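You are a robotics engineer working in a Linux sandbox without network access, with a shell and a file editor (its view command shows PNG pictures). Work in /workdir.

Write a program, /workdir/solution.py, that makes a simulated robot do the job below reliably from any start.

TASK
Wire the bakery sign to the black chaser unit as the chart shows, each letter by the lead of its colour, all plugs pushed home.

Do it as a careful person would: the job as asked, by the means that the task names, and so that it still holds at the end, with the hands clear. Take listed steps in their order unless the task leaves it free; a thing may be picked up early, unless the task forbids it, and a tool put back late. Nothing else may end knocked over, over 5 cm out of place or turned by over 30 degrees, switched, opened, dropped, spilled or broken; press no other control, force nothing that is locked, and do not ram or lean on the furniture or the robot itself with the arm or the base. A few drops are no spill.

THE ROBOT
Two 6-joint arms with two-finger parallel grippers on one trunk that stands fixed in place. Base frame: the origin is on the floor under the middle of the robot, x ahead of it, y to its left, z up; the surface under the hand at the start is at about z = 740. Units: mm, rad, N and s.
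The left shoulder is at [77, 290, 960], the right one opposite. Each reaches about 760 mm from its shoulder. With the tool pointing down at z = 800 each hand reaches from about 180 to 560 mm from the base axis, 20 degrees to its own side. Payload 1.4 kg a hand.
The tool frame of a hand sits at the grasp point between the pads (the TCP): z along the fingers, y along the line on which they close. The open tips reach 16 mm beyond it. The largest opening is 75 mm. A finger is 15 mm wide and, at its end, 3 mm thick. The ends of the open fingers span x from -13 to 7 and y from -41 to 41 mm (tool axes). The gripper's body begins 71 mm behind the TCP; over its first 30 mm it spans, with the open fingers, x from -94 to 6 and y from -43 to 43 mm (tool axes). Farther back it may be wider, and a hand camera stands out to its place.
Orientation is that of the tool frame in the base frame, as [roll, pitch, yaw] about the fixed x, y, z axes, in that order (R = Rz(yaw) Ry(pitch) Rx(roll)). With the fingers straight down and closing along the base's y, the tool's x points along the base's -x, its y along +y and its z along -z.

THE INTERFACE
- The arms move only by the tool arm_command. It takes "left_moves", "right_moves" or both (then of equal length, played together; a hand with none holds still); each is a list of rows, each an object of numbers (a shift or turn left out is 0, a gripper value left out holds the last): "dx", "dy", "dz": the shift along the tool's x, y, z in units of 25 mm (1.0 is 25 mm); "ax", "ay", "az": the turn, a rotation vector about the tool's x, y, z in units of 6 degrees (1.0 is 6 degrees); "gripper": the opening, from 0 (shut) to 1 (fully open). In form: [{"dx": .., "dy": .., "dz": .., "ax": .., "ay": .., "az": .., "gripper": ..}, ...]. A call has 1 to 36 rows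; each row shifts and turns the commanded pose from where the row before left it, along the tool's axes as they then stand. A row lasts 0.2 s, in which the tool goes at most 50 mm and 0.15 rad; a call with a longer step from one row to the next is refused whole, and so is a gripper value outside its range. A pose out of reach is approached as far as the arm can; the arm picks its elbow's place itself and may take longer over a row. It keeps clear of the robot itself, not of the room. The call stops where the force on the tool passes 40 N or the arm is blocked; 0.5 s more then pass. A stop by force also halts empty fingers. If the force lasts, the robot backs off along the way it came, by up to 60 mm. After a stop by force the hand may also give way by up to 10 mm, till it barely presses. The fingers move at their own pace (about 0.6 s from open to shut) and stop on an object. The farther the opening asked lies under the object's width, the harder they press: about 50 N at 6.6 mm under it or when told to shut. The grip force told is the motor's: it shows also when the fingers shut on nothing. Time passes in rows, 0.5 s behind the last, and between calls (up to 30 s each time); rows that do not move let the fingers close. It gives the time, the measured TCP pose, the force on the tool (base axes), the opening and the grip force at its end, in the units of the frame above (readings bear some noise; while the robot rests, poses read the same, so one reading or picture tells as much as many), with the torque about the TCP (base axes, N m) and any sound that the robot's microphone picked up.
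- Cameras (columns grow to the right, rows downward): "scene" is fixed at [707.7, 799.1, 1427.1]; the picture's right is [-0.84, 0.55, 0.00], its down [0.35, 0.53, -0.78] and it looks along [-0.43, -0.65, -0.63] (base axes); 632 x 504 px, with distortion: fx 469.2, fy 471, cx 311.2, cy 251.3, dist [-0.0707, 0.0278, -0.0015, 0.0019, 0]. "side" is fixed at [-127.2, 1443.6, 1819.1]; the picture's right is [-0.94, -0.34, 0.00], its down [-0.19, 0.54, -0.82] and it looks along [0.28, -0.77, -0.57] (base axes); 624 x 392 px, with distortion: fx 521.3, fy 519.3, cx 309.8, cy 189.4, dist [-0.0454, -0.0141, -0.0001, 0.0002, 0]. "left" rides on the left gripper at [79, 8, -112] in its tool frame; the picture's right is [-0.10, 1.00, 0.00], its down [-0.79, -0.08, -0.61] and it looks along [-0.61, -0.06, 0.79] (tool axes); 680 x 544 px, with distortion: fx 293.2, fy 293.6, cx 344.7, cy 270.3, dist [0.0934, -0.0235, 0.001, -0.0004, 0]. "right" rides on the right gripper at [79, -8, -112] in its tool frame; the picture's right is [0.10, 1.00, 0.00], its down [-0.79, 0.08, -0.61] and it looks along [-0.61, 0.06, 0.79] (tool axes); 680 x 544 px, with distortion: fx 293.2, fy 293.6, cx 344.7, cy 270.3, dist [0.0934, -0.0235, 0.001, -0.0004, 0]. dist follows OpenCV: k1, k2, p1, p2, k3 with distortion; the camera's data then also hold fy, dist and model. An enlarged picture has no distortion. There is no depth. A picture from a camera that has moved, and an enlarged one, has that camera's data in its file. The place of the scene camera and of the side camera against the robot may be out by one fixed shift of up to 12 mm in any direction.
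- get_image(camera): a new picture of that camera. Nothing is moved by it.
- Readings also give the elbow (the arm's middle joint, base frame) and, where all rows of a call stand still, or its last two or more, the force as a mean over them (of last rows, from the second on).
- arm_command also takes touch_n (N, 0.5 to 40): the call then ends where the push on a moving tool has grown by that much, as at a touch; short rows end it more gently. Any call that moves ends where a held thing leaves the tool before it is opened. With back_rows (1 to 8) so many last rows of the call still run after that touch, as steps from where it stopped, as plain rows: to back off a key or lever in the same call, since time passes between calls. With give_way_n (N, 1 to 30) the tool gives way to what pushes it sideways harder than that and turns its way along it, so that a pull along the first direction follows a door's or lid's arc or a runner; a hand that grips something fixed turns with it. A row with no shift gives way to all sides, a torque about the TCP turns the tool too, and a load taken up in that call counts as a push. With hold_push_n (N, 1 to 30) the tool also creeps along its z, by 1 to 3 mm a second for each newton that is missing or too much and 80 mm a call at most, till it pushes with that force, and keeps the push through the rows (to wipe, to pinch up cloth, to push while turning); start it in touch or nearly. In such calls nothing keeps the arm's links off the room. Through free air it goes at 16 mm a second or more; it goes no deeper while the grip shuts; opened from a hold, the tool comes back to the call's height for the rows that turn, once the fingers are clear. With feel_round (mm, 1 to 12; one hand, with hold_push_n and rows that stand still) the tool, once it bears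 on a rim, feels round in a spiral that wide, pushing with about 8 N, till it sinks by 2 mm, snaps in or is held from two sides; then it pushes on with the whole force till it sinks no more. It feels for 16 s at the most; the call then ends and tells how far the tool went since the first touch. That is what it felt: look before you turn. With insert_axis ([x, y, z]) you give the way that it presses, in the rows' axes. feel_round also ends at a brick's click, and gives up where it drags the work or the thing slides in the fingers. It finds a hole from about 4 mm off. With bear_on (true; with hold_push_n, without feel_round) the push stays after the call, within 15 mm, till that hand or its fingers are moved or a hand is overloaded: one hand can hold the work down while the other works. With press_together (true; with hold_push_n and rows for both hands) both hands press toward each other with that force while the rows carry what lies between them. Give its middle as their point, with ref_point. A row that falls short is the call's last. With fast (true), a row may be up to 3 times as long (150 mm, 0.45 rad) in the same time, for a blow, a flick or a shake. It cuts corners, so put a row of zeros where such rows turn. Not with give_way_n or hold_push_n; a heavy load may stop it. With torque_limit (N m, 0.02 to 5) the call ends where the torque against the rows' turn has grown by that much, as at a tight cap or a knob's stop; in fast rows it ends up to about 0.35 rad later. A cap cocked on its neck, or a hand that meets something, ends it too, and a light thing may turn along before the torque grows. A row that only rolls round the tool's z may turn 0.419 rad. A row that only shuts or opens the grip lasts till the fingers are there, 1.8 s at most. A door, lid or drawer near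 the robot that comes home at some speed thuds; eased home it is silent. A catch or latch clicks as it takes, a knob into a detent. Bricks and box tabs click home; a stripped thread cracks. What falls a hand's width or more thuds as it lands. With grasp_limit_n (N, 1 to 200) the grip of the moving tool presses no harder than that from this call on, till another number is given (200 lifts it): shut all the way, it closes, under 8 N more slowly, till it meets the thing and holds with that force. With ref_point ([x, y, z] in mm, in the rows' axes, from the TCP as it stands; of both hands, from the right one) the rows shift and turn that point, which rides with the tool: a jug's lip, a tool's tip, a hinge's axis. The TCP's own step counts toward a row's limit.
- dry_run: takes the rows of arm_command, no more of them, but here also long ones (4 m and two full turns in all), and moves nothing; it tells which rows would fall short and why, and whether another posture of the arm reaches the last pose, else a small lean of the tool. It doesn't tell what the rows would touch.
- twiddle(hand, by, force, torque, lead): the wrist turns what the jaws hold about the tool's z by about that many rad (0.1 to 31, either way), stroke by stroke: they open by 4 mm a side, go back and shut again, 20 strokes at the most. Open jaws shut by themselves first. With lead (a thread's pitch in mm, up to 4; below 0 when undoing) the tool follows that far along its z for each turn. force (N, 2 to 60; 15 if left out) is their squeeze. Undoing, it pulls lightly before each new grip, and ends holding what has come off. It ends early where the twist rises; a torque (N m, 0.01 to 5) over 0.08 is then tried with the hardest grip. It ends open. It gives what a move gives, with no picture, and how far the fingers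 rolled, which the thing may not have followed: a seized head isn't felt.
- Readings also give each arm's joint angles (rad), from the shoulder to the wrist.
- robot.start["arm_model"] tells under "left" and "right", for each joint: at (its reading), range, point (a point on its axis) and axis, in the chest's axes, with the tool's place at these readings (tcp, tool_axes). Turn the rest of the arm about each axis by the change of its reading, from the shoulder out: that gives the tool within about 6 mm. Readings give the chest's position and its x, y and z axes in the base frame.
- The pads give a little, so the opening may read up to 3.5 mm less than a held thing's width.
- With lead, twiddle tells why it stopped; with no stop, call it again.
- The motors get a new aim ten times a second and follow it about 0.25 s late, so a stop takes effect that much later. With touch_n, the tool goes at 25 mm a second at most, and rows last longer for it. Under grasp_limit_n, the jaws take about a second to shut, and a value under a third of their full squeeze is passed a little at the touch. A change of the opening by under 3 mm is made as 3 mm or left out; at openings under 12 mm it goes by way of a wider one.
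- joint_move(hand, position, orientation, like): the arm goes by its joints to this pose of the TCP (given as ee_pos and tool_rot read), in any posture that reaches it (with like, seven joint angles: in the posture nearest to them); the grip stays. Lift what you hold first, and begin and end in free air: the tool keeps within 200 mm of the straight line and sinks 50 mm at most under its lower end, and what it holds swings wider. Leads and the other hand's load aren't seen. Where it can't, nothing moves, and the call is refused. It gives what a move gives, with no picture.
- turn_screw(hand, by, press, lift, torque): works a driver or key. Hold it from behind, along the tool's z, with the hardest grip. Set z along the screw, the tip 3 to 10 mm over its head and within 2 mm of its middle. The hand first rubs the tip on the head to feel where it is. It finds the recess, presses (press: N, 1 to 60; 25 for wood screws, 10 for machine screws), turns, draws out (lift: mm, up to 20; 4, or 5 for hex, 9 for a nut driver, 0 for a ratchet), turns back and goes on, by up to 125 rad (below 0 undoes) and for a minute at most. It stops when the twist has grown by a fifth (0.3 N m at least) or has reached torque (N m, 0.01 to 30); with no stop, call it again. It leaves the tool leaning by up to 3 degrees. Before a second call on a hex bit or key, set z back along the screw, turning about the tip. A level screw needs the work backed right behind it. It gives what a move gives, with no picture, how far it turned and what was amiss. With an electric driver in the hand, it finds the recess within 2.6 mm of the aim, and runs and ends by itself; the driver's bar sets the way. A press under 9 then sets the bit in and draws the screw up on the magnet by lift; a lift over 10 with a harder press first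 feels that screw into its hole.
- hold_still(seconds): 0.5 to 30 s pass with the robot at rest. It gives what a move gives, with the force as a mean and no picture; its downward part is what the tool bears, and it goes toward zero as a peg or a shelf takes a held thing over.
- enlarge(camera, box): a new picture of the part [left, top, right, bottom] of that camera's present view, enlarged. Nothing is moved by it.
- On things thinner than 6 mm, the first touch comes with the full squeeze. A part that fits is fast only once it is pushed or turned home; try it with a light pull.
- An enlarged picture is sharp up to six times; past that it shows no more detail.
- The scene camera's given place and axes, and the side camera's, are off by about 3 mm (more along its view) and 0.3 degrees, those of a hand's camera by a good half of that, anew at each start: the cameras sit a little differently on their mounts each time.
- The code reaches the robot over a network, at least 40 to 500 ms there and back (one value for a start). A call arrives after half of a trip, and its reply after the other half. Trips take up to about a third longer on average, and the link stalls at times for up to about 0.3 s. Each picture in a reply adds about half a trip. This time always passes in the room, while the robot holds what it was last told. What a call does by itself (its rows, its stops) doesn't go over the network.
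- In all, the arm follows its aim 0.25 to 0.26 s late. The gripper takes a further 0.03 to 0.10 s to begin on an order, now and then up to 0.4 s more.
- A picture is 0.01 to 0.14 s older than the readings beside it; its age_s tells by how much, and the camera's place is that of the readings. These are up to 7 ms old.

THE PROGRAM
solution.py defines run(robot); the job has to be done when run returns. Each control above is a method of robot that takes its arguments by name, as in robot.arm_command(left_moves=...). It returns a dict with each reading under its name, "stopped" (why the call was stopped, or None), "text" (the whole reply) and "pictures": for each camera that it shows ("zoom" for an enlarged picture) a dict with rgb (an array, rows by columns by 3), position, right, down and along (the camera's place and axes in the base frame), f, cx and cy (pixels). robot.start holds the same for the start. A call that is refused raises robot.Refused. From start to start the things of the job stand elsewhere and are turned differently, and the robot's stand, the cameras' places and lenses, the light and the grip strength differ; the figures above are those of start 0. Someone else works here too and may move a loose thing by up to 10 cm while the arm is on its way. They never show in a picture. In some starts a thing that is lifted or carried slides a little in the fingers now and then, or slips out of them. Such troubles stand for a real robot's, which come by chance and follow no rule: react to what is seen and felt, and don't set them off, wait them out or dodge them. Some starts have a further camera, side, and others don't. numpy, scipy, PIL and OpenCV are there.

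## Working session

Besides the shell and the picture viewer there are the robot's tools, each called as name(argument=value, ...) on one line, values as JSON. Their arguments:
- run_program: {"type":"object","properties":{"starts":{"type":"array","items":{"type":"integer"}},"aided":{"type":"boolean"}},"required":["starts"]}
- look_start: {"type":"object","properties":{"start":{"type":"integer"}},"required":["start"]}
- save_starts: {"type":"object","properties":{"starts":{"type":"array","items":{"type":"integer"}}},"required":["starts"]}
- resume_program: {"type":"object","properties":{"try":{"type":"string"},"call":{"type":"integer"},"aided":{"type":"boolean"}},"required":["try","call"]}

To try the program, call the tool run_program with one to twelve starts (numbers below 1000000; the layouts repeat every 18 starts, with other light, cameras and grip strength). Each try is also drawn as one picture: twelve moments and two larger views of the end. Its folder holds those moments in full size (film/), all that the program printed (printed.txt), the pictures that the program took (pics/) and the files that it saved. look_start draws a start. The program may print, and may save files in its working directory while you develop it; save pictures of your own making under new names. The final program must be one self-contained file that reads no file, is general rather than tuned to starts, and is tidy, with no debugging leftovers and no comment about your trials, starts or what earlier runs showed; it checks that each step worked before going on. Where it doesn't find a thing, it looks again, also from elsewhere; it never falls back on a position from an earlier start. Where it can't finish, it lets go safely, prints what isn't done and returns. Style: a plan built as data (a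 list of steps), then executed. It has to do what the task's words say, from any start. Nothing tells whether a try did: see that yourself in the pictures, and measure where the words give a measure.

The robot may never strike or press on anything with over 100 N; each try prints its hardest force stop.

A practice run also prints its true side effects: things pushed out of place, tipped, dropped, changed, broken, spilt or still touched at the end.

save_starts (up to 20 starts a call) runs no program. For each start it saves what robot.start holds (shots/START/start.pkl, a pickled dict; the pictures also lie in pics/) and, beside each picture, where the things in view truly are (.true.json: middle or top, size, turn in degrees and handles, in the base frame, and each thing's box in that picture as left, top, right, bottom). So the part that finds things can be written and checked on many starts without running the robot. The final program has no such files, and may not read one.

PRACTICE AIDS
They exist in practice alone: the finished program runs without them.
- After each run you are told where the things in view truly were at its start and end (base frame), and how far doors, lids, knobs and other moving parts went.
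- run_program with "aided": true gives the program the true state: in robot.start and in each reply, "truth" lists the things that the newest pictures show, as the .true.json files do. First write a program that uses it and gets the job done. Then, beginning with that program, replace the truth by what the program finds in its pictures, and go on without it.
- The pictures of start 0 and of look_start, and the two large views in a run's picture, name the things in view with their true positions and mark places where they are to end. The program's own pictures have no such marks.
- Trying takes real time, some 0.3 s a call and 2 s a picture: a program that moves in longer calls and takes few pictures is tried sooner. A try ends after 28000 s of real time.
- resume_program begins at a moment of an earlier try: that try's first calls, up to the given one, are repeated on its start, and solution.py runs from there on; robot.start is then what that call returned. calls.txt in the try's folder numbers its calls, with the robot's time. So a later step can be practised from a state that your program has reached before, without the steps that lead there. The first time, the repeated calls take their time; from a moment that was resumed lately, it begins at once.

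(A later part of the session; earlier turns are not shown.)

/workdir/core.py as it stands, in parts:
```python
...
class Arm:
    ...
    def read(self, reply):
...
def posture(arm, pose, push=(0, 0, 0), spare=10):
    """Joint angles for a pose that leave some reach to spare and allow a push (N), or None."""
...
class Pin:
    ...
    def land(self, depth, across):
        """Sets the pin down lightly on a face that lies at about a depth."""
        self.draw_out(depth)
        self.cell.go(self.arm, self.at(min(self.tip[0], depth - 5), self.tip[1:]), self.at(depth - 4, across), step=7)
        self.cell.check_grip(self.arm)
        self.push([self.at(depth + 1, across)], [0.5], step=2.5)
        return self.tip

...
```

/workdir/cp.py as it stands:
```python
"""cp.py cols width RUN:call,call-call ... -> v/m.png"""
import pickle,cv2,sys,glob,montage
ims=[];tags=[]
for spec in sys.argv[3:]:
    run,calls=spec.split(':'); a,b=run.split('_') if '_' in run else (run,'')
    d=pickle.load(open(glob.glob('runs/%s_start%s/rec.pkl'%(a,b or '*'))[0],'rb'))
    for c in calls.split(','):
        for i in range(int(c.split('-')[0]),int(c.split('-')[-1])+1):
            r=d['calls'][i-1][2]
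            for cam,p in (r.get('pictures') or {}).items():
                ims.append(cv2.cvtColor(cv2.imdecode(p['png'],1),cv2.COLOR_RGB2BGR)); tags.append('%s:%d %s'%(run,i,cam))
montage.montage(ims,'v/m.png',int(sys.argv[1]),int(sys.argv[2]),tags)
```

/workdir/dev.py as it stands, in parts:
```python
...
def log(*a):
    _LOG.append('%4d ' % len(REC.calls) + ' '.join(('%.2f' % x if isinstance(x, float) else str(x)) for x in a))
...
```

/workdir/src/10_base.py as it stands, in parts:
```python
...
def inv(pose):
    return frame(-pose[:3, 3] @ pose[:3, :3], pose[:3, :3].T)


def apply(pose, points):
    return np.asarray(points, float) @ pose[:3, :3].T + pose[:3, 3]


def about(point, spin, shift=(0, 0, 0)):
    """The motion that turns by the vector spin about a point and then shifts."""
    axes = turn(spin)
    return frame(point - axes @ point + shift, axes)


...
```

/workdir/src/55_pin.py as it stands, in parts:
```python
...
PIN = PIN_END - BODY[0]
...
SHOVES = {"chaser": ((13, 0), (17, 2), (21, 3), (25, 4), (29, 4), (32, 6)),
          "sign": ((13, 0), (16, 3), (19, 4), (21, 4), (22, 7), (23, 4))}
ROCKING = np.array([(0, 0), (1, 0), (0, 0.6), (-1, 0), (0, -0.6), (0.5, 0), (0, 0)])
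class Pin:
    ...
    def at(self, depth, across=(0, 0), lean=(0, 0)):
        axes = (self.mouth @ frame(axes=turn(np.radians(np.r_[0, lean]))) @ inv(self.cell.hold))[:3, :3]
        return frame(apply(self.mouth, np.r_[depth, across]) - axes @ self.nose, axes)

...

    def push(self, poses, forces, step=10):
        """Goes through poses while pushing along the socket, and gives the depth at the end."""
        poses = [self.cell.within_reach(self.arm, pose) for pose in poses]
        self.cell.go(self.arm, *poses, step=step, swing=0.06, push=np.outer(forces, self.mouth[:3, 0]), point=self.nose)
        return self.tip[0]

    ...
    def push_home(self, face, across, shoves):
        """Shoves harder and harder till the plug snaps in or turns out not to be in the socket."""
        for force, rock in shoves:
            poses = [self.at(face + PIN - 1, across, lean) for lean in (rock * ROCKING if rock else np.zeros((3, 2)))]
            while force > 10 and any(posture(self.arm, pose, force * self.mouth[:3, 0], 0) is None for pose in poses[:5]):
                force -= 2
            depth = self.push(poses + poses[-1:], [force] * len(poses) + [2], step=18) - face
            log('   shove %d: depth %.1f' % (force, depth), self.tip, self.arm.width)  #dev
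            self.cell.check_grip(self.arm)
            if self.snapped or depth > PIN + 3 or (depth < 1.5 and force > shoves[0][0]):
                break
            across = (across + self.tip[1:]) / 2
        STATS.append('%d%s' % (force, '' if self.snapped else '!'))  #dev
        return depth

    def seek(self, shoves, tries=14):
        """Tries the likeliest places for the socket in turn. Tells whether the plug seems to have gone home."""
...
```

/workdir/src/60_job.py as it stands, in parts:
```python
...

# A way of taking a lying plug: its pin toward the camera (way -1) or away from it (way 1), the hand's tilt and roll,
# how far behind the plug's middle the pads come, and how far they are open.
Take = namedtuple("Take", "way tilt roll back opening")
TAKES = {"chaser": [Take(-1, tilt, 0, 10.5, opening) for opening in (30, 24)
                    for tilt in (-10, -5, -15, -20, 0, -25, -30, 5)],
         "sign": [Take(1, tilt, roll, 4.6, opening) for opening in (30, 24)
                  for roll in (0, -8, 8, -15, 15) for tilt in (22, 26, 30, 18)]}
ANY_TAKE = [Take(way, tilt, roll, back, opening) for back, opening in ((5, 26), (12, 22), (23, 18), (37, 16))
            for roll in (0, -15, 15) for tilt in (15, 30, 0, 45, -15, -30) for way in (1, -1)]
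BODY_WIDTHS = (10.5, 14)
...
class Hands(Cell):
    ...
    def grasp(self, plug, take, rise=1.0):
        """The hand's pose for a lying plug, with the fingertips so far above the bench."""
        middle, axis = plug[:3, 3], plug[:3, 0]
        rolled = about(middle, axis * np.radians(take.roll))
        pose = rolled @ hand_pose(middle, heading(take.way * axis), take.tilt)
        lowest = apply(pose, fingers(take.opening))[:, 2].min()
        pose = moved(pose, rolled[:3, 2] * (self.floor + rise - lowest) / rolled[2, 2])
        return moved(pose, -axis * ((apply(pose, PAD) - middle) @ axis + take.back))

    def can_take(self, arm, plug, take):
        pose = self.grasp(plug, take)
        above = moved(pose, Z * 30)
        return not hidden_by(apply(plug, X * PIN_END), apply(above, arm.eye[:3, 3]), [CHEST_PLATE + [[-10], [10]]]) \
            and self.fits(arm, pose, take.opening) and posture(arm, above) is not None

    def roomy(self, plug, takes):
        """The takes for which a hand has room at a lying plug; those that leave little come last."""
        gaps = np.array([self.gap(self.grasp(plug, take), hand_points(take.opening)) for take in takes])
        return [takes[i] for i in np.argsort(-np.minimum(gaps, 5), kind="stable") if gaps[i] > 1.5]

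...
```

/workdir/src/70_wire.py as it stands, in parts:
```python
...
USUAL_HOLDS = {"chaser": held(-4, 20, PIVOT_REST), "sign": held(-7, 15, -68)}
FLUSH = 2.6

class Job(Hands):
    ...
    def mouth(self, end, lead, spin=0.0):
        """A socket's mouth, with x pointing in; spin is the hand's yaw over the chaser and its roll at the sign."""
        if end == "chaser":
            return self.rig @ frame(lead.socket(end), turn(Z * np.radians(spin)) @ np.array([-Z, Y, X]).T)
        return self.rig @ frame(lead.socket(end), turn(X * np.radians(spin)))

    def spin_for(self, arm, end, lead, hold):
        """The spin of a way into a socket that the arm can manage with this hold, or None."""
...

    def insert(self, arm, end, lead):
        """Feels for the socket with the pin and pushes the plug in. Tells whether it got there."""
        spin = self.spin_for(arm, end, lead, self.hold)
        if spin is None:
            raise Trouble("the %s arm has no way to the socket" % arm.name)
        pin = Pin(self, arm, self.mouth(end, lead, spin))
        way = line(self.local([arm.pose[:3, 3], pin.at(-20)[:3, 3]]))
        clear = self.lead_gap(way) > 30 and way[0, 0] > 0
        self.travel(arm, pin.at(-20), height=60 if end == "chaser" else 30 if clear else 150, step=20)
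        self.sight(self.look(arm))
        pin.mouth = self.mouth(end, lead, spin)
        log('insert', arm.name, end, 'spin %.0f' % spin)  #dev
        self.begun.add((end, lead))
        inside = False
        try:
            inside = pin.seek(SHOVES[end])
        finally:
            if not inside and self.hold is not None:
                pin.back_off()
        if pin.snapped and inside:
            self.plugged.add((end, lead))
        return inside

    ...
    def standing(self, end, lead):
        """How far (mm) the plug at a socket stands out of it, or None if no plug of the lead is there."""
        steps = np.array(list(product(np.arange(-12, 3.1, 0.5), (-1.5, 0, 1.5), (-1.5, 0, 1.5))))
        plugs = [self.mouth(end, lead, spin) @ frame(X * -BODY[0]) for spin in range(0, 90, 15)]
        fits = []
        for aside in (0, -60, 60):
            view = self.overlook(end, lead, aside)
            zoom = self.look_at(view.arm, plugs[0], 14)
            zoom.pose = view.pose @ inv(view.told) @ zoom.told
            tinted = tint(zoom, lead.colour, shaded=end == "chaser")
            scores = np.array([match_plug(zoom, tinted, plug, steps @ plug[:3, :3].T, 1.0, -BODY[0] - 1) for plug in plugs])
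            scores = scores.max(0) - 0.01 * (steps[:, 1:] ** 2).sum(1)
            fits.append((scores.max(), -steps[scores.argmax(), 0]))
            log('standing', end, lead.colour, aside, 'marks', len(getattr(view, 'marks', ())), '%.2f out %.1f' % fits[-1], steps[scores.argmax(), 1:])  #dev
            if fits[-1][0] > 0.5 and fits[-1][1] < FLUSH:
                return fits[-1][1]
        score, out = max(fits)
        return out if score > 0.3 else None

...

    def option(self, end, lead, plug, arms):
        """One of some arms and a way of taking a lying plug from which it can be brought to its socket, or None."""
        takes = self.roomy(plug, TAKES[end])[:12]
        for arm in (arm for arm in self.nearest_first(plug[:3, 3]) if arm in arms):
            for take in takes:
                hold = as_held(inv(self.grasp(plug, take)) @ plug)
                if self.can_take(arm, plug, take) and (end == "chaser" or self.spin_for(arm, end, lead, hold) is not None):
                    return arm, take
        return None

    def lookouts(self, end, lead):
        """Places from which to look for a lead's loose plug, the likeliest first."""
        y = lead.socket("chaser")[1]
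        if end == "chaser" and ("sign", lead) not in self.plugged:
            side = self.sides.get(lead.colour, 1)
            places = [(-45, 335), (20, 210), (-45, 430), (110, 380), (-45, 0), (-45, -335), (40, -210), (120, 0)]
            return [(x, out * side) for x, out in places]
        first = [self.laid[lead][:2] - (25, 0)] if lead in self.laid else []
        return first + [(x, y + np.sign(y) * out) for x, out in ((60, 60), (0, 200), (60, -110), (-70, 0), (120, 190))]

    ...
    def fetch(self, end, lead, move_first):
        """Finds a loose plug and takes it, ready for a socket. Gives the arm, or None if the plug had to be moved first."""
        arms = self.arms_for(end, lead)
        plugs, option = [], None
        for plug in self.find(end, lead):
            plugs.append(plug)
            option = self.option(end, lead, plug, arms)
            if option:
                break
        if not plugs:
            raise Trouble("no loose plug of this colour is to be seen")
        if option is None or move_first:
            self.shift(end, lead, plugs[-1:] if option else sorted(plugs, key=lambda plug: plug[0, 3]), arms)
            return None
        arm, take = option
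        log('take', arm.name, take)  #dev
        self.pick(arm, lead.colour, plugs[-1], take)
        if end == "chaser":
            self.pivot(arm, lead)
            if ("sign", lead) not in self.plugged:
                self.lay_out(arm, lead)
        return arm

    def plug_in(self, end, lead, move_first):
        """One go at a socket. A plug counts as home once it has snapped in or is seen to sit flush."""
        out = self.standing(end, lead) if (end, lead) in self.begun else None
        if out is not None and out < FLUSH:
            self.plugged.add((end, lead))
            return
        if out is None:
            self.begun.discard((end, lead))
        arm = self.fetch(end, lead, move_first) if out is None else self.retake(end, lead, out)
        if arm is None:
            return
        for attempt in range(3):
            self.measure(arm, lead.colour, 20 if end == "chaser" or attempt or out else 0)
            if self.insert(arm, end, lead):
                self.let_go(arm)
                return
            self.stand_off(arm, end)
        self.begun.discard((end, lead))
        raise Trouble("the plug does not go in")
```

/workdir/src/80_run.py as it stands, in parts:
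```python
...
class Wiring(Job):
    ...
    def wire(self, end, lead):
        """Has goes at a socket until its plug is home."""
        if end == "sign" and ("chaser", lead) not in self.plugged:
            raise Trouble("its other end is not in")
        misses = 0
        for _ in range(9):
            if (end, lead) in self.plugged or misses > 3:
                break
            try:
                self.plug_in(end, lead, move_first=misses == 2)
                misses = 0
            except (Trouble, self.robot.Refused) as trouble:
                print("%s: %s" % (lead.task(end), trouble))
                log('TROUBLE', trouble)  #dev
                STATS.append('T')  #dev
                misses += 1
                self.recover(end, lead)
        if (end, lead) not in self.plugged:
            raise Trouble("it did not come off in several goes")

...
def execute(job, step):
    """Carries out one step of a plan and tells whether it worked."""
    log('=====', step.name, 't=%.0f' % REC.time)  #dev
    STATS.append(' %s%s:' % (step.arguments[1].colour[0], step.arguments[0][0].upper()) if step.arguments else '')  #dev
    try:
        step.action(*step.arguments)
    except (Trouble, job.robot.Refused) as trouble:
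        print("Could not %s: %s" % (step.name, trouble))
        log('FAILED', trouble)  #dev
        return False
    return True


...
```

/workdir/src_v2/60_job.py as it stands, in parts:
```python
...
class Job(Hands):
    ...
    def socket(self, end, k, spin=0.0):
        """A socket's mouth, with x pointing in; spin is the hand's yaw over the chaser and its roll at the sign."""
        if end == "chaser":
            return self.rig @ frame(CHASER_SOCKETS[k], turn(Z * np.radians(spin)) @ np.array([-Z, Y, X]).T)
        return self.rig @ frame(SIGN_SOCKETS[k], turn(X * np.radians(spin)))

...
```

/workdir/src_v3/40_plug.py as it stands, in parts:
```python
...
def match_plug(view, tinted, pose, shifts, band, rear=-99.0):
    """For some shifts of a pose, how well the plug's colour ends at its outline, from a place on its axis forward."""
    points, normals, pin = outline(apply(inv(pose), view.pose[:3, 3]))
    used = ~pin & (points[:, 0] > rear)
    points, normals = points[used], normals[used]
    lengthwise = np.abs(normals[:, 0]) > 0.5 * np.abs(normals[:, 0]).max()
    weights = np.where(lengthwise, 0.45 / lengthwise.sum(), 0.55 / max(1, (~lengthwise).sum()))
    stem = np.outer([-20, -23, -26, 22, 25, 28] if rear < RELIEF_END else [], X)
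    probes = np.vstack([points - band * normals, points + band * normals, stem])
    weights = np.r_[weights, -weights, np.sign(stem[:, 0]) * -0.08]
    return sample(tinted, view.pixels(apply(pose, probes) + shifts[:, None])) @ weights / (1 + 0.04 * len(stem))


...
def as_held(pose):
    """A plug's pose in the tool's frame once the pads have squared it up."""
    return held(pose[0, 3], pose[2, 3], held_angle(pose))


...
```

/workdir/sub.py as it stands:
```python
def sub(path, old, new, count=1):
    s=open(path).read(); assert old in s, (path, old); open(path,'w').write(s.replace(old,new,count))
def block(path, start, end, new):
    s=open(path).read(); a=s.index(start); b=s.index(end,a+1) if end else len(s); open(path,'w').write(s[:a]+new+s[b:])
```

```bash
cd /workdir; grep -h "standing" runs/034_*/log.txt | cut -c5-120 | awk '{print $2,$3,$4,$6,$7,$9,$10,$11,$12}' | sort | column -c 200; sed -n 205,225p runs/034_start11/log.txt | cut -c1-200
```

```text
 561    shove 9: depth 5.1 [11.2  3.1 -1.1] 12.00
 562    shove 10: depth 5.7 [11.8  2.8 -1. ] 12.00
 563    shove 9: depth 6.4 [12.5  2.8 -0.4] 12.00
 570 in hand 0.71 c [-6.6 -0.3 17.4] g -72.6 tip [-28.6  -0.2  24.3] guess c [-5.3  0.  16. ] g -68.0
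 572 insert left sign spin -24
 578 face: last -16.9 light -23.6 pressed 5.5 [1.4 5.6] [ 5.5 -7.1 23.1] [  9.  -10.1  -2.4]
 582 in hand 0.91 c [-7.5 -0.2 19.2] g -72.1 tip [-29.4  -0.2  26.2] guess c [-6.6 -0.3 17.4] g -72.6
 584 insert left sign spin -24
 590 face: last 8.2 light 8.4 pressed 11.0 [8.6 1.8] [11.   8.4  4.1] [-13.6   5.9   1.5]
 593 peck [ 0.  -1.2] landed [ 1.9 -1.5] gain 2.9 [13.9  2.4  0.3]
 594    shove 13: depth 4.9 [13.4  2.  -0.5] 12.00
 595    shove 16: depth 5.8 [14.3  2.1 -0.4] 12.00
 596    [heard: snap]
 596    shove 19: depth 9.0 [17.4  1.7 -0.7] 12.00
 599 ===== check the plugs t=1139
 602 standing chaser green 0 marks 6 1.00 out 0.5 [0. 0.]
 604 standing chaser red 0 marks 6 0.95 out 2.5 [ 1.5 -1.5]
 606 standing chaser yellow 0 marks 6 1.00 out 0.5 [0. 0.]
 609 standing chaser blue 0 marks 6 1.00 out -1.0 [0. 0.]
 613 standing chaser white 0 marks 6 0.82 out 0.5 [0. 0.]
 615 standing chaser orange 0 marks 6 1.00 out -0.0 [0. 0.]bash: column: command not found
```

```bash
cd /workdir; sed -n 185,206p runs/034_start11/log.txt | cut -c1-200; echo; grep -h -A3 "===== plug.*letter" runs/034_*/log.txt runs/033_*/log.txt | grep survey | awk '{print $3,$4,$5,$6,$7,$8,$9,$10,$11,$12,$13}' | cut -c1-70 | sort -k2,2 | column -c 200
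```

```text
 515 in hand 0.89 c [-4.5  0.4 23.6] g 27.6 tip [ 6.1  0.3 44. ] guess c [-0.5  0.  23.4] g 24.0
 515 landing [  65.  -278.5  -29.6] 25
 519 in hand 0.79 c [-5.5 -0.3 25. ] g 27.2 tip [ 5.  -0.4 45.4] guess c [-4.5  0.4 23.6] g 27.6
 521 insert right chaser spin 79
 526 face: last 0.1 light 0.6 pressed 1.1 [ 9.3 -1.2] [ 1.1 10.2 -2.3] [ 1.7  0.6 11.4]
 529 peck [0.  0.5] landed [-0.   0.4] gain 3.4 [ 4.5  1.5 -0.3]
 530    [heard: snap]
 530    shove 13: depth 9.1 [9.7 0.4 0.2] 12.00
 533 ===== plug the orange lead into letter Y t=994
 535 survey right orange [('0.97', 'rig [  52.4 -178.5  -29.6] h -118'), ('0.64', 'rig [ 70.   -3.8 -29.6] h 119')] []
 535 take left Take(way=1, tilt=22, roll=0, back=4.6, opening=30)
 538 close look 1.00 q 0.70 rig [  51.3 -181.1  -29.3] h -120 moved [-1.2 -2.6  0.3]
 543 shut 12.60 off [-1.3 -1.3  1.4]
 546 in hand 0.54 c [-3.8  1.1 13. ] g -67.9 tip [-25.1   1.1  21.6] guess c [-5.3  0.  16. ] g -68.0
 548 insert left sign spin -12
 554 face: last 5.9 light 6.1 pressed 8.5 [8.6 0.3] [8.5 8.7 2.4] [-4.4 -2.4  0.8]
 557 peck [ 0. -1.] landed [ 3.1 -1.6] gain 2.5 [11.   3.1  0.2]
 558    shove 13: depth 4.3 [10.4  3.  -0.8] 12.00
 559    shove 10: depth 4.5 [10.5  2.5 -0.4] 12.00
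 560    shove 9: depth 4.7 [10.7  2.8 -1. ] 12.00
 561    shove 9: depth 5.1 [11.2  3.1 -1.1] 12.00
 562    shove 10: depth 5.7 [11.8  2.8 -1. ] 12.00
bash: column: command not found
```

```bash
cd /workdir; grep -h "standing" runs/034_*/log.txt | awk '{printf "%s %s %s s%s o%s %s%s%s | ", $3,$4,$5,$8,$10,$11,$12,$13} NR%6==0{print ""}'; echo; for f in runs/034_*/log.txt runs/033_*/log.txt; do python3 - $f <<'E'
import sys,re
L=open(sys.argv[1]).read().split('\n'); out=[]; land=None
for i,l in enumerate(L):
    if ' landing ' in l: land=re.findall(r'-?\d+\.?\d*',l)[1:]
    if '===== plug' in l and 'letter' in l:
        s=next((x for x in L[i+1:i+4] if 'survey' in x and 'rig [' in x),None)
        t=next((x for x in L[i+1:i+12] if ' take ' in x or ' shift ' in x),'')
        if s:
            m=re.search(r"rig \[\s*(-?[\d.]+)\s+(-?[\d.]+).*?h (-?\d+)",s)
            out.append('%s(%d,%d)t%s>(%d,%d)h%s %s'%(l.split()[4][0],float(land[0]),float(land[1]),land[3],float(m[1]),float(m[2]),m[3],' '.join(x[:2] for x in t.split()[1:3])))
print(sys.argv[1][5:16],'; '.join(out))
E
done
```

```text
chaser green 0 s1.00 o0.5 [0.0.] | chaser red 0 s0.95 o2.5 [1.5-1.5] | chaser yellow 0 s1.00 o0.5 [0.0.] | chaser blue 0 s1.00 o-1.0 [0.0.] | chaser white 0 s0.82 o0.5 [0.0.] | chaser orange 0 s1.00 o-0.0 [0.0.] | 
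sign green 0 s1.00 o-2.0 [0.0.] | sign red 0 s1.00 o-2.5 [0.0.] | sign yellow 0 s1.00 o-0.5 [0.0.] | sign blue 0 s1.00 o-0.0 [0.0.] | sign white 0 s0.85 o-0.0 [0.0.] | sign orange 0 s0.98 o-0.5 [1.50.] | 
chaser green 0 s0.93 o3.0 [1.5-1.5] | chaser green -60 s0.93 o2.0 [1.5-1.5] | chaser red 0 s0.98 o-1.5 [0.1.5] | chaser yellow 0 s1.00 o0.5 [0.0.] | chaser blue 0 s1.00 o-0.0 [0.0.] | chaser white 0 s0.82 o1.0 [0.0.] | 
chaser orange 0 s1.00 o0.5 [0.0.] | sign green 0 s1.00 o-1.0 [0.0.] | sign red 0 s0.89 o-2.5 [-1.50.] | sign yellow 0 s0.98 o1.0 [0.1.5] | sign blue 0 s0.99 o-1.5 [0.0.] | sign white 0 s0.74 o-0.5 [0.-1.5] | 
sign orange 0 s0.96 o0.5 [0.0.] | chaser green 0 s1.00 o-0.0 [0.0.] | chaser red 0 s1.00 o1.0 [0.0.] | chaser yellow 0 s1.00 o0.5 [0.0.] | chaser blue 0 s1.00 o1.0 [0.0.] | chaser white 0 s0.79 o-1.5 [0.1.5] | 
chaser orange 0 s1.00 o0.5 [0.0.] | sign green 0 s1.00 o-1.0 [0.0.] | sign red 0 s0.98 o-2.0 [0.0.] | sign yellow 0 s1.00 o-0.0 [0.0.] | sign blue 0 s0.99 o-0.5 [0.0.] | sign white 0 s0.77 o0.5 [1.51.5] | 
sign orange 0 s1.00 o-1.0 [0.0.] | chaser green 0 s1.00 o0.5 [0.0.] | chaser red 0 s0.95 o-0.5 [-1.50.] | chaser yellow 0 s1.00 o0.5 [0.0.] | chaser blue 0 s0.99 o-0.0 [0.0.] | chaser white 0 s0.84 o1.5 [1.50.] | 
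chaser orange 0 s1.00 o-0.0 [0.0.] | sign green 0 s1.00 o-1.0 [0.0.] | sign red 0 s0.95 o-0.0 [-1.51.5] | sign yellow 0 s0.95 o-1.0 [-1.50.] | sign blue 0 s1.00 o-1.0 [0.0.] | sign white 0 s0.50 o0.5 [1.50.] | 
sign white -60 s0.66 o-1.5 [0.0.] | sign orange 0 s1.00 o-0.5 [0.0.] | sign yellow 0 s0.00 o12.0 [0.0.] | sign yellow -60 s0.00 o12.0 [0.0.] | sign yellow 60 s0.00 o12.0 [0.0.] | chaser green 0 s1.00 o-0.0 [0.0.] | 
chaser red 0 s0.98 o-1.0 [0.1.5] | chaser yellow 0 s1.00 o0.5 [0.0.] | chaser blue 0 s0.97 o0.5 [0.1.5] | chaser white 0 s0.85 o1.0 [1.50.] | chaser orange 0 s1.00 o0.5 [0.0.] | sign green 0 s1.00 o-1.0 [0.0.] | 
sign red 0 s1.00 o-1.5 [0.0.] | sign yellow 0 s1.00 o-1.0 [0.0.] | sign blue 0 s0.98 o-0.5 [0.1.5] | sign white 0 s0.56 o0.5 [1.50.] | sign orange 0 s1.00 o-1.0 [0.0.] | 
034_start11 y(95,184)t35>(150,207)h50 ta le; b(95,-184)t25>(152,-195)h-37 ta ri; w(106,-186)t25>(116,-240)h-64 ta ri; r(95,224)t25>(104,174)h89 ta le; g(33,287)t48>(16,268)h170 sh le; o(65,-278)t25>(52,-178)h-118 ta le
034_start14 y(107,-166)t25>(92,-102)h-96 ta le; b(95,-184)t25>(124,-200)h-81 ta le; w(106,-186)t25>(144,-240)h-66 ta ri; r(65,238)t25>(82,198)h99 ta le; g(95,264)t25>(100,197)h78 ta le; o(65,-278)t25>(49,-189)h-93 ta le
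034_start15 b(95,-184)t48>(120,-206)h-73 ta ri; y(95,184)t35>(91,236)h83 ta le; w(106,-186)t48>(139,-234)h-61 ta ri; r(95,224)t25>(99,190)h92 ta ri; g(95,264)t48>(125,296)h68 ta le; o(65,-278)t25>(62,-220)h-100 ta ri
034_start3/ y(95,184)t48>(162,173)h73 sh le; b(95,-184)t48>(130,-211)h-71 ta ri; w(106,-186)t48>(158,-231)h-56 ta ri; r(65,238)t25>(66,212)h109 sh le; g(-65,278)t48>(-58,273)h154 sh le; o(65,-278)t25>(67,-229)h-101 sh ri
034_start4/ y(107,-166)t25>(122,-97)h-81 ta le; b(95,-184)t35>(75,-156)h-105 ta le
034_start9/ b(95,-184)t35>(157,-197)h-47 ta ri; y(95,184)t35>(107,199)h115 sh le; w(106,-186)t48>(159,-226)h-53 ta ri; r(95,224)t25>(101,194)h85 ta le; g(95,264)t48>(81,307)h94 ta le; o(95,-264)t25>(82,-219)h-92 ta ri
033_start12 
033_start14 
033_start2/ 
033_start3/ 
033_start6/ 
033_start9/ 
```

```bash
cd /workdir; rm -rf src_v4; cp -r src src_v4; python3 - <<'E'
from sub import *
sub('src/40_plug.py','''    points, normals = points[used], normals[used]
''','''    if not used.any():
        return np.zeros(len(shifts))
    points, normals = points[used], normals[used]
''')
block('src/60_job.py','# A way of taking a lying plug','ANY_TAKE =','''# A way of taking a lying plug: its pin toward the camera (way -1) or away from it (way 1), the hand's tilt and roll,
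# how far behind the plug's middle the pads come, how far they are open, and by how much they turn the plug as they shut.
Take = namedtuple("Take", "way tilt roll back opening skew", defaults=[0])
TAKES = {"chaser": [Take(-1, tilt, 0, 10.5, opening) for opening in (30, 24)
                    for tilt in (-10, -5, -15, -20, 0, -25, -30, 5)],
         "sign": [Take(1, tilt, roll, 4.6, opening) for opening in (30, 24)
                  for roll in (0, -8, 8, -15, 15) for tilt in (22, 26, 30, 18)]}
SKEWS = {"chaser": (0, -12, 12), "sign": (0, -12, 12, -24, 24)}
''')
sub('src/60_job.py','''        middle, axis = plug[:3, 3], plug[:3, 0]
''','''        plug = plug @ about(X * -take.back, Z * np.radians(take.skew))
        middle, axis = plug[:3, 3], plug[:3, 0]
''')
block('src/70_wire.py','    def option(self','    def lookouts','''    def option(self, end, lead, plug, arms, skews=(0,)):
        """One of some arms and a way of taking a lying plug from which it can be brought to its socket, or None."""
        goal = plug[:3, 3] if end == "chaser" else apply(self.rig, lead.socket(end))
        takes = {}
        for arm, skew in sorted(product(arms, skews), key=lambda way: np.linalg.norm(goal - way[0].base) + 7 * abs(way[1])):
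            if skew not in takes:
                takes[skew] = self.roomy(plug, [take._replace(skew=skew) for take in TAKES[end]
                                                if take.opening > 24 + abs(skew) / 5 or not skew])[:12]
            for take in takes[skew]:
                hold = as_held(inv(self.grasp(plug, take)) @ plug)
                if self.can_take(arm, plug, take) and (end == "chaser" or self.spin_for(arm, end, lead, hold) is not None):
                    return arm, take
        return None

''')
sub('src/70_wire.py','option = self.option(end, lead, plug, arms)','option = self.option(end, lead, plug, arms, SKEWS[end])')
sub('src/70_wire.py','FLUSH = 2.6','FLUSH = 3.0')
sub('src/70_wire.py','scores.max(0) - 0.01 * (steps','scores.max(0) - 0.025 * (steps')
block('src/55_pin.py','            poses = [self.at(face + PIN - 1, across, lean)','            depth = self.push(poses','''            straight = self.at(face + PIN - 1, across)
            while force > 10 and not self.bears(straight, force):
                force -= 2
            poses = [self.at(face + PIN - 1, across, lean) for lean in (rock * ROCKING if rock else np.zeros((3, 2)))]
            poses = [pose if self.bears(pose, force) else straight for pose in poses]
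''')
sub('src/55_pin.py','''    def push(self, poses''','''    def bears(self, pose, force):
        return posture(self.arm, pose, force * self.mouth[:3, 0], 0) is not None

    def push(self, poses''')
sub('src/70_wire.py','''    def insert(self, arm, end, lead):
        """Feels for the socket with the pin and pushes the plug in. Tells whether it got there."""''','''    def insert(self, arm, end, lead, by_ear):
        """Feels for the socket with the pin and pushes the plug in. Tells whether it got there, by the snap or by the depth."""''')
sub('src/70_wire.py','inside = pin.seek(SHOVES[end])','inside = pin.seek(SHOVES[end]) and (pin.snapped or not by_ear)')
sub('src/70_wire.py','if self.insert(arm, end, lead):','if self.insert(arm, end, lead, by_ear=attempt < 2):')
sub('src/80_run.py','except (Trouble, self.robot.Refused) as trouble:','except Exception as trouble:')
sub('src/80_run.py','except (Trouble, job.robot.Refused) as trouble:','except Exception as trouble:')
sub('src/80_run.py',"log('TROUBLE', trouble)  #dev","log('TROUBLE', trouble if isinstance(trouble, Trouble) else _tb.format_exc())  #dev")
sub('src/80_run.py',"log('FAILED', trouble)  #dev","log('FAILED', trouble if isinstance(trouble, Trouble) else _tb.format_exc())  #dev")
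E
./build.sh ew.py; sed -n 60,100p runs/034_start9/log.txt | cut -c1-210
```

```text
 190 shift left Take(way=-1, tilt=15, roll=0, back=5, opening=26) to rig [ 37.3 231.7 -29.6] h 80 (0, -18, 18)
 192 close look 1.00 q 0.88 rig [ 93.1 195.8 -29.2] h 125 moved [ 0.6 -1.4  0.3]
 197 shut 12.60 off [-0.8 -1.2 -0.6]
 205 survey left yellow [('0.74', 'rig [ 29.6 233.7 -29.6] h 112'), ('0.48', 'rig [ 52.5 147.2 -29.6] h 109'), ('0.47', 'rig [ 52.9 -18.9 -29.6] h 70'), ('0.46', 'rig [ 67.1  22.7 -29.6] h -107')] [array([ 2., 
 206 close look 1.00 q 0.45 rig [ 31.4 236.6 -29.6] h 108 moved [1.7 3.  0.1]
 206 shift left Take(way=-1, tilt=15, roll=0, back=5, opening=26) to rig [-37.3 231.7 -29.6] h 108 (0, -18, 18)
 208 close look 0.93 q 0.42 rig [ 31.6 230.5 -29.5] h 111 moved [ 0.3 -6.1  0.1]
 212 shut 12.60 off [-2.9 -0.7 -0.1]
 220 survey left yellow [('0.74', 'rig [-38.9 234.3 -29.6] h 127'), ('0.51', 'rig [ -5.2 188.3 -29.6] h -59'), ('0.49', 'rig [ 65.7 -15.5 -29.6] h 85')] [array([-33., 226., -28.]), array([ 3.,  9., 12.])]
 221 close look 1.00 q 0.44 rig [-41.7 235.8 -29.6] h 135 moved [-2.8  1.4  0. ]
 221 take right Take(way=1, tilt=26, roll=-8, back=4.6, opening=30)
 224 close look 0.87 q 0.38 rig [-48.1 241.5 -29.6] h 125 moved [-6.6  5.5 -0. ]
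 229 shut 12.40 off [ 0.5 -0.3  1. ]
 232 in hand 0.56 c [-5.9  0.7 17.2] g -63.7 tip [-26.5   0.7  27.4] guess c [-5.7  0.  19.7] g -63.7
 234 insert right sign spin 0
 240 face: last 11.3 light 12.1 pressed 13.8 [7.9 1. ] [13.8  8.9  3.1] [-12.5  -3.    0.5]
 244 in hand 0.69 c [ 1.  -0.7 13.2] g -65.1 tip [-19.9  -0.7  22.9] guess c [-5.9  0.7 17.2] g -63.7
 244 TROUBLE the right arm has no way to the socket
 252 standing sign yellow 0 marks 9 0.00 out 12.0 [0. 0.]
 255 standing sign yellow -60 marks 9 0.00 out 12.0 [0. 0.]
 258 standing sign yellow 60 marks 7 0.00 out 12.0 [0. 0.]
 260 survey left yellow [('0.94', 'rig [115.4  86.9 -29.6] h 31'), ('0.70', 'rig [108.5  55.5 -29.6] h -2')] [array([ 3., 10., 12.]), array([120.,  74., -30.])]
 260 take left Take(way=1, tilt=22, roll=0, back=4.6, opening=30)
 262 close look 1.00 q 1.00 rig [113.9  85.2 -29.4] h 32 moved [-1.4 -1.7  0.3]
 267 shut 12.40 off [ 0.8 -0.1  0.6]
 270 in hand 0.72 c [-3.   1.  15.2] g -68.2 tip [-24.4   1.1  23.8] guess c [-5.9  0.  15.5] g -67.8
 272 insert left sign spin 0
 277 face: last 3.4 light 4.8 pressed 6.9 [6.9 2.2] [6.9 8.  4. ] [-4.4 -2.7  0.1]
 280 peck [ 0. -1.] landed [ 1.5 -0.3] gain 3.2 [10.1  3.4  0.2]
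 281    shove 13: depth 7.3 [12.1  2.6 -0.5] 12.00
 282    [heard: snap]
 282    shove 16: depth 9.7 [14.5  2.1  0.7] 12.00
 285 ===== plug the white lead into output 5 t=517
 287 survey left white [('0.96', 'rig [-80.2 371.2 -29.6] h 175'), ('0.95', 'rig [224.7 366.5 -29.6] h -2'), ('0.60', 'rig [ 92.9 496.5 -29.6] h -137'), ('0.53', 'rig [144.6 632.7 -29.6] h 106'), ('0.50', 'rig 
 287 take left Take(way=-1, tilt=-10, roll=0, back=10.5, opening=30)
 289 close look 0.93 q 0.86 rig [-77.7 371.5 -29.2] h 177 moved [2.6 0.3 0.4]
 293 shut 12.40 off [-0.2  0.2  0.7]
 299 in hand 0.70 c [6.8 1.5 8.4] g 79.9 tip [29.4  1.7 12.4] guess c [ 4.8  0.  13.4] g 79.9
 304 pivoted [ 50.4 110.1   5.1] 12.80
 307 in hand 0.76 c [-3.1  1.3 16.6] g 17.3 tip [ 3.7  1.1 38.5] guess c [ 2.1  1.5 18.4] g 24.0
 307 landing [ 106.1 -186.4  -29.6] 48
```

```bash
cd /workdir; python3 cp.py 3 500 034_9:206,208,221,224,232,244
```

```text
(no output)
```

View /workdir/v/m.png

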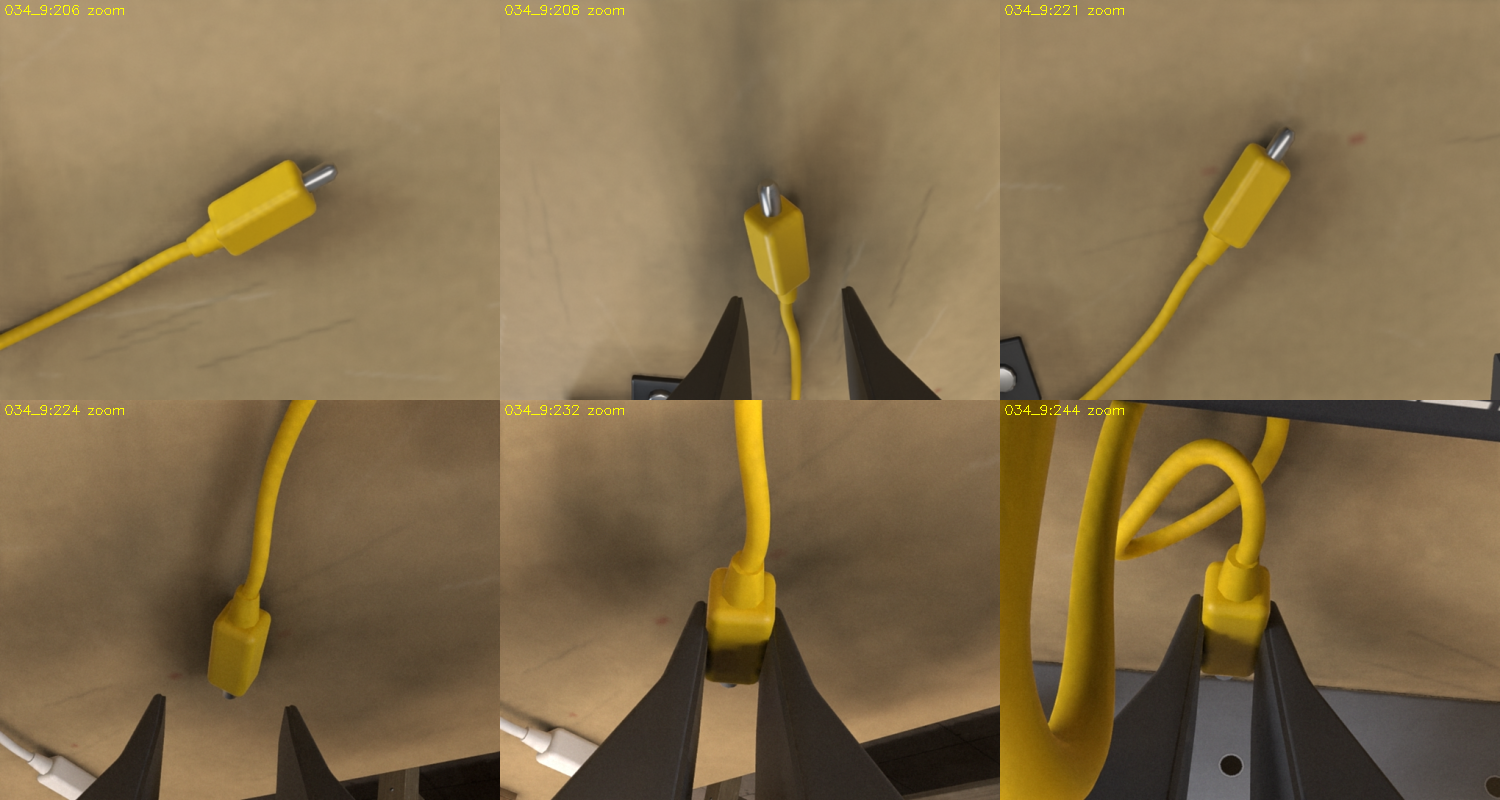

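```bash
cd /workdir; grep -h "close look" runs/03[234]_*/log.txt | awk '{q=int($6*10); h[q]++} END{for(k in h) print k/10, h[k]}' | sort -n; grep "close look" runs/03[234]_*/log.txt | awk '$7<0.72' | cut -c1-130
```

```text
0 4
0.1 6
0.2 17
0.3 26
0.4 17
0.5 6
0.6 2
0.7 10
0.8 55
0.9 135
1 40
runs/032_start0/log.txt: 323 close look 1.00 q 0.69 rig [  52.4 -267.9  -29.4] h 151 moved [ 1.2 -0.4  0.3]
runs/032_start2/log.txt:  97 close look 0.80 q 0.33 rig [-167.8  108.7  -29.7] h 146 moved [ 0.6 -0.6 -0.1]
runs/032_start2/log.txt:  98 close look 0.50 q 0.36 rig [-126.5   91.4  -29.7] h 156 moved [15.9 -7.3 -0. ]
runs/032_start2/log.txt: 107 close look 0.77 q 0.27 rig [-154.4   91.5  -29.7] h 177 moved [ 0.8  1.3 -0. ]
runs/032_start2/log.txt: 112 close look 0.79 q 0.33 rig [-168.6  108.6  -29.7] h 146 moved [-0.3 -0.7 -0.1]
runs/032_start2/log.txt: 113 close look 0.53 q 0.36 rig [-139.4   97.3  -29.6] h 149 moved [ 4.7 -2.5  0. ]
runs/032_start2/log.txt: 122 close look 0.74 q 0.24 rig [-154.5   91.8  -29.7] h 176 moved [ 0.6  1.5 -0.1]
runs/032_start2/log.txt: 127 close look 0.80 q 0.33 rig [-169.2  108.8  -29.7] h 147 moved [ 8.8 -6.  -0. ]
runs/032_start2/log.txt: 128 close look 0.54 q 0.26 rig [-148.4  102.9  -29.6] h 141 moved [-4.6  3.   0. ]
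runs/032_start2/log.txt: 137 close look 0.76 q 0.23 rig [-153.5   91.4  -29.7] h 176 moved [ 1.8  0.7 -0.1]
runs/032_start2/log.txt: 142 close look 0.79 q 0.33 rig [-167.7  107.7  -29.7] h 147 moved [ 9.8 -6.9 -0.1]
runs/032_start2/log.txt: 143 close look 0.53 q 0.36 rig [-139.2   97.2  -29.6] h 149 moved [ 4.1 -2.5  0. ]
runs/032_start2/log.txt: 152 close look 0.75 q 0.20 rig [-154.4   91.9  -29.6] h 176 moved [ 1.5  1.  -0. ]
runs/032_start2/log.txt: 448 close look 0.68 q 0.35 rig [-163.3   68.1  -29.7] h -157 moved [-2.5 -2.  -0. ]
runs/032_start2/log.txt: 458 close look 0.54 q 0.27 rig [-146.7   84.2  -29.6] h -176 moved [ 4.9  2.4 -0. ]
runs/032_start2/log.txt: 463 close look 0.66 q 0.30 rig [-163.8   69.7  -29.7] h -160 moved [-1.4  0.7 -0. ]
runs/032_start2/log.txt: 472 close look 0.57 q 0.27 rig [-146.8   84.6  -29.6] h -176 moved [ 3.4  2.  -0. ]
runs/032_start2/log.txt: 477 close look 0.67 q 0.31 rig [-162.8   68.8  -29.7] h -157 moved [-1.4 -0.7 -0. ]
runs/032_start2/log.txt: 486 close look 0.59 q 0.30 rig [-146.2   85.   -29.6] h -176 moved [ 4.2  3.5 -0. ]
runs/032_start2/log.txt: 491 close look 0.66 q 0.22 rig [-163.5   69.6  -29.6] h -159 moved [-2.5  0.4  0. ]
runs/032_start2/log.txt: 500 close look 0.59 q 0.29 rig [-146.1   84.4  -29.7] h -175 moved [ 4.6  0.9 -0. ]
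runs/033_start14/log.txt:  54 close look 0.82 q 0.51 rig [-101.1 -440.   -29.5] h 2 moved [-1.8 -0.1  0.1]
runs/033_start14/log.txt:  61 close look 0.80 q 0.45 rig [ -99.7 -439.4  -29.6] h 0 moved [-1.8  0.1  0. ]
runs/033_start14/log.txt:  65 close look 0.77 q 0.52 rig [-101.9 -434.8  -29.3] h -177 moved [-3.3  4.5  0.3]
runs/033_start14/log.txt:  68 close look 0.82 q 0.49 rig [ -98.6 -439.8  -29.5] h 2 moved [-1.9 -0.4  0.1]
runs/033_start14/log.txt:  75 close look 0.78 q 0.51 rig [ -98.9 -440.5  -29.5] h 3 moved [-1.3  0.1  0.1]
runs/033_start14/log.txt:  78 close look 0.54 q 0.28 rig [ 173.5 -433.7  -29.6] h -171 moved [6.  1.6 0. ]
runs/033_start14/log.txt:  88 close look 0.58 q 0.29 rig [ 86.2 549.5 -29.6] h -125 moved [0.4 1.3 0. ]
runs/033_start14/log.txt:  89 close look 0.56 q 0.40 rig [232.2 544.9 -29.6] h -135 moved [-2.7 -1.3  0. ]
runs/033_start14/log.txt: 157 close look 0.43 q 0.36 rig [111.5 -70.2 -29.4] h -90 moved [ 2.8 27.5  0.2]
runs/033_start14/log.txt: 163 close look 0.42 q 0.15 rig [115.5 -79.7 -29.6] h -68 moved [ 8.6 20.5 -0. ]
runs/033_start14/log.txt: 169 close look 0.42 q 0.18 rig [108.7 -80.1 -29.6] h -108 moved [ 0.7 17.2 -0. ]
runs/033_start14/log.txt: 175 close look 0.44 q 0.46 rig [111.5 -66.1 -29.3] h -90 moved [ 3.1 31.1  0.3]
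runs/033_start14/log.txt: 178 close look 0.77 q 0.34 rig [150.4 550.7 -29.6] h -122 moved [-3.9  0.9  0. ]
runs/033_start14/log.txt: 179 close look 0.70 q 0.70 rig [-87.3 283.  -29.8] h 0 moved [-8.   0.9 -0.2]
runs/033_start14/log.txt: 182 close look 0.78 q 0.26 rig [-89.  282.1 -29.6] h 7 moved [-1.1 -0.9  0. ]
runs/033_start14/log.txt: 183 close look 0.60 q 0.49 rig [144.3 557.5 -29.6] h -113 moved [-13.9   8.9   0. ]
runs/033_start14/log.txt: 186 close look 0.57 q 0.05 rig [  6.9 578.6 -29.6] h 4 moved [-0.1  6.4  0. ]
runs/033_start14/log.txt: 189 close look 0.54 q 0.08 rig [-79.9 285.7 -29.6] h 23 moved [-6.9 -9.9 -0. ]
runs/033_start14/log.txt: 242 close look 0.43 q 0.36 rig [ 126.2 -227.2  -29.5] h -87 moved [ 6.1 19.1  0.1]
runs/033_start14/log.txt: 248 close look 0.44 q 0.21 rig [ 130.4 -228.9  -29.6] h -62 moved [ 9.7 16.8  0.1]
runs/033_start14/log.txt: 503 close look 0.84 q 0.41 rig [ 152.8 -191.4  -29.5] h -17 moved [1.7 0.6 0.1]
runs/033_start14/log.txt: 505 close look 0.76 q 0.39 rig [ 144.6 -188.4  -29.5] h -16 moved [-8.2  3.  -0. ]
runs/033_start14/log.txt: 691 close look 0.83 q 0.34 rig [ 153.4 -162.5  -29.5] h -10 moved [0.3 0.7 0.1]
runs/033_start14/log.txt: 693 close look 0.67 q 0.42 rig [ 138.7 -159.4  -29.6] h 173 moved [-14.6   3.2  -0.1]
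runs/033_start14/log.txt: 696 close look 0.82 q 0.35 rig [ 154.  -161.7  -29.5] h -10 moved [ 1.4 -1.3  0.1]
runs/033_start14/log.txt: 698 close look 0.68 q 0.41 rig [ 140.1 -160.4  -29.6] h 173 moved [-13.9   1.3  -0.1]
runs/033_start14/log.txt: 701 close look 0.82 q 0.35 rig [ 154.4 -161.5  -29.6] h -9 moved [ 2.1 -0.6  0. ]
runs/033_start14/log.txt: 703 close look 0.63 q 0.23 rig [ 146.1 -157.7  -29.7] h 164 moved [-8.3  3.7 -0.1]
runs/033_start14/log.txt: 763 close look 1.00 q 0.53 rig [-105.6   29.6  -29.6] h 103 moved [ 1.9  1.5 -0. ]
runs/033_start14/log.txt: 779 close look 1.00 q 0.43 rig [-108.    29.7  -29.4] h 102 moved [0.9 0.1 0.2]
runs/033_start14/log.txt: 847 close look 0.23 q 0.04 rig [  19.5 -234.   -29.7] h -120 moved [14.6 17.2 -0. ]
runs/033_start14/log.txt: 853 close look 0.19 q 0.02 rig [  15.6 -228.6  -29.7] h -135 moved [16.6 19.6 -0. ]
runs/033_start14/log.txt: 876 close look 0.00 q 0.16 rig [ -65.8 -224.4  -29.6] h 168 moved [-18.5 -18.3   0. ]
runs/033_start14/log.txt: 882 close look 0.00 q 0.16 rig [ -67.5 -222.6  -29.7] h 160 moved [-19.8 -16.9  -0. ]
runs/033_start14/log.txt: 888 close look 1.00 q 0.65 rig [ -45.3 -189.4  -29.2] h 169 moved [ 2.1 16.1  0.4]
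runs/033_start14/log.txt: 903 close look 0.00 q 0.13 rig [ -68.  -243.4  -29.6] h 161 moved [-19.6 -18.8   0. ]
runs/033_start14/log.txt: 962 close look 0.89 q 0.32 rig [  85.1 -209.7  -29.5] h -74 moved [-7.9 -1.4  0.1]
runs/033_start14/log.txt: 968 close look 0.77 q 0.34 rig [  80.6 -206.5  -29.6] h -62 moved [-11.6   2.1   0. ]
runs/033_start14/log.txt: 986 close look 0.79 q 0.25 rig [  80.1 -210.   -29.6] h -58 moved [-9.   1.3  0. ]
runs/033_start2/log.txt: 195 close look 0.62 q 0.29 rig [171.2 -43.7 -29.5] h -174 moved [ 6.7 -0.5  0.1]
runs/033_start2/log.txt: 199 close look 0.65 q 0.25 rig [174.9 -44.7 -29.6] h -172 moved [ 9.8 -1.5  0.1]
runs/033_start2/log.txt: 203 close look 0.65 q 0.35 rig [174.8 -44.3 -29.6] h -171 moved [ 9.7 -1.6  0.1]
runs/033_start2/log.txt: 207 close look 0.72 q 0.12 rig [-86.2 642.8 -29.6] h -79 moved [-6.9 13.3  0. ]
runs/033_start6/log.txt: 465 close look 1.00 q 0.55 rig [-72.5 269.8 -29.6] h 154 moved [ 1.9 -2.3  0. ]
runs/033_start6/log.txt: 549 close look 0.84 q 0.43 rig [  38.9 -190.5  -29.7] h -85 moved [-1.4 -9.2 -0.1]
runs/033_start9/log.txt: 415 close look 0.89 q 0.38 rig [151.3 -79.7 -29.5] h -23 moved [-8.2 -6.6  0.1]
runs/033_start9/log.txt: 591 close look 0.65 q 0.34 rig [ 141.8 -249.5  -29.6] h -58 moved [-1.5  1.8  0. ]
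runs/033_start9/log.txt: 595 close look 0.76 q 0.71 rig [ 140.2 -269.9  -29.8] h -59 moved [-17.   -4.3  -0.2]
runs/034_start11/log.txt: 188 close look 0.71 q 0.44 rig [-78.9 341.8 -29.1] h 178 moved [12.8 -0.9  0.2]
runs/034_start11/log.txt: 230 close look 0.97 q 0.46 rig [ 114.9 -239.4  -29.1] h -66 moved [-1.4  0.7  0.5]
runs/034_start11/log.txt: 538 close look 1.00 q 0.70 rig [  51.3 -181.1  -29.3] h -120 moved [-1.2 -2.6  0.3]
runs/034_start3/log.txt: 104 close look 1.00 q 0.46 rig [161.4 189.3 -29.4] h 62 moved [1.  0.8 0.2]
runs/034_start3/log.txt: 106 close look 1.00 q 0.41 rig [161.7 185.8 -29.4] h 60 moved [ 0.3 -3.5  0. ]
runs/034_start3/log.txt: 121 close look 0.83 q 0.31 rig [118.6 217.3 -29.3] h 77 moved [-0.7  1.3  0.1]
runs/034_start9/log.txt: 206 close look 1.00 q 0.45 rig [ 31.4 236.6 -29.6] h 108 moved [1.7 3.  0.1]
runs/034_start9/log.txt: 208 close look 0.93 q 0.42 rig [ 31.6 230.5 -29.5] h 111 moved [ 0.3 -6.1  0.1]
runs/034_start9/log.txt: 221 close look 1.00 q 0.44 rig [-41.7 235.8 -29.6] h 135 moved [-2.8  1.4  0. ]
runs/034_start9/log.txt: 224 close look 0.87 q 0.38 rig [-48.1 241.5 -29.6] h 125 moved [-6.6  5.5 -0. ]
```

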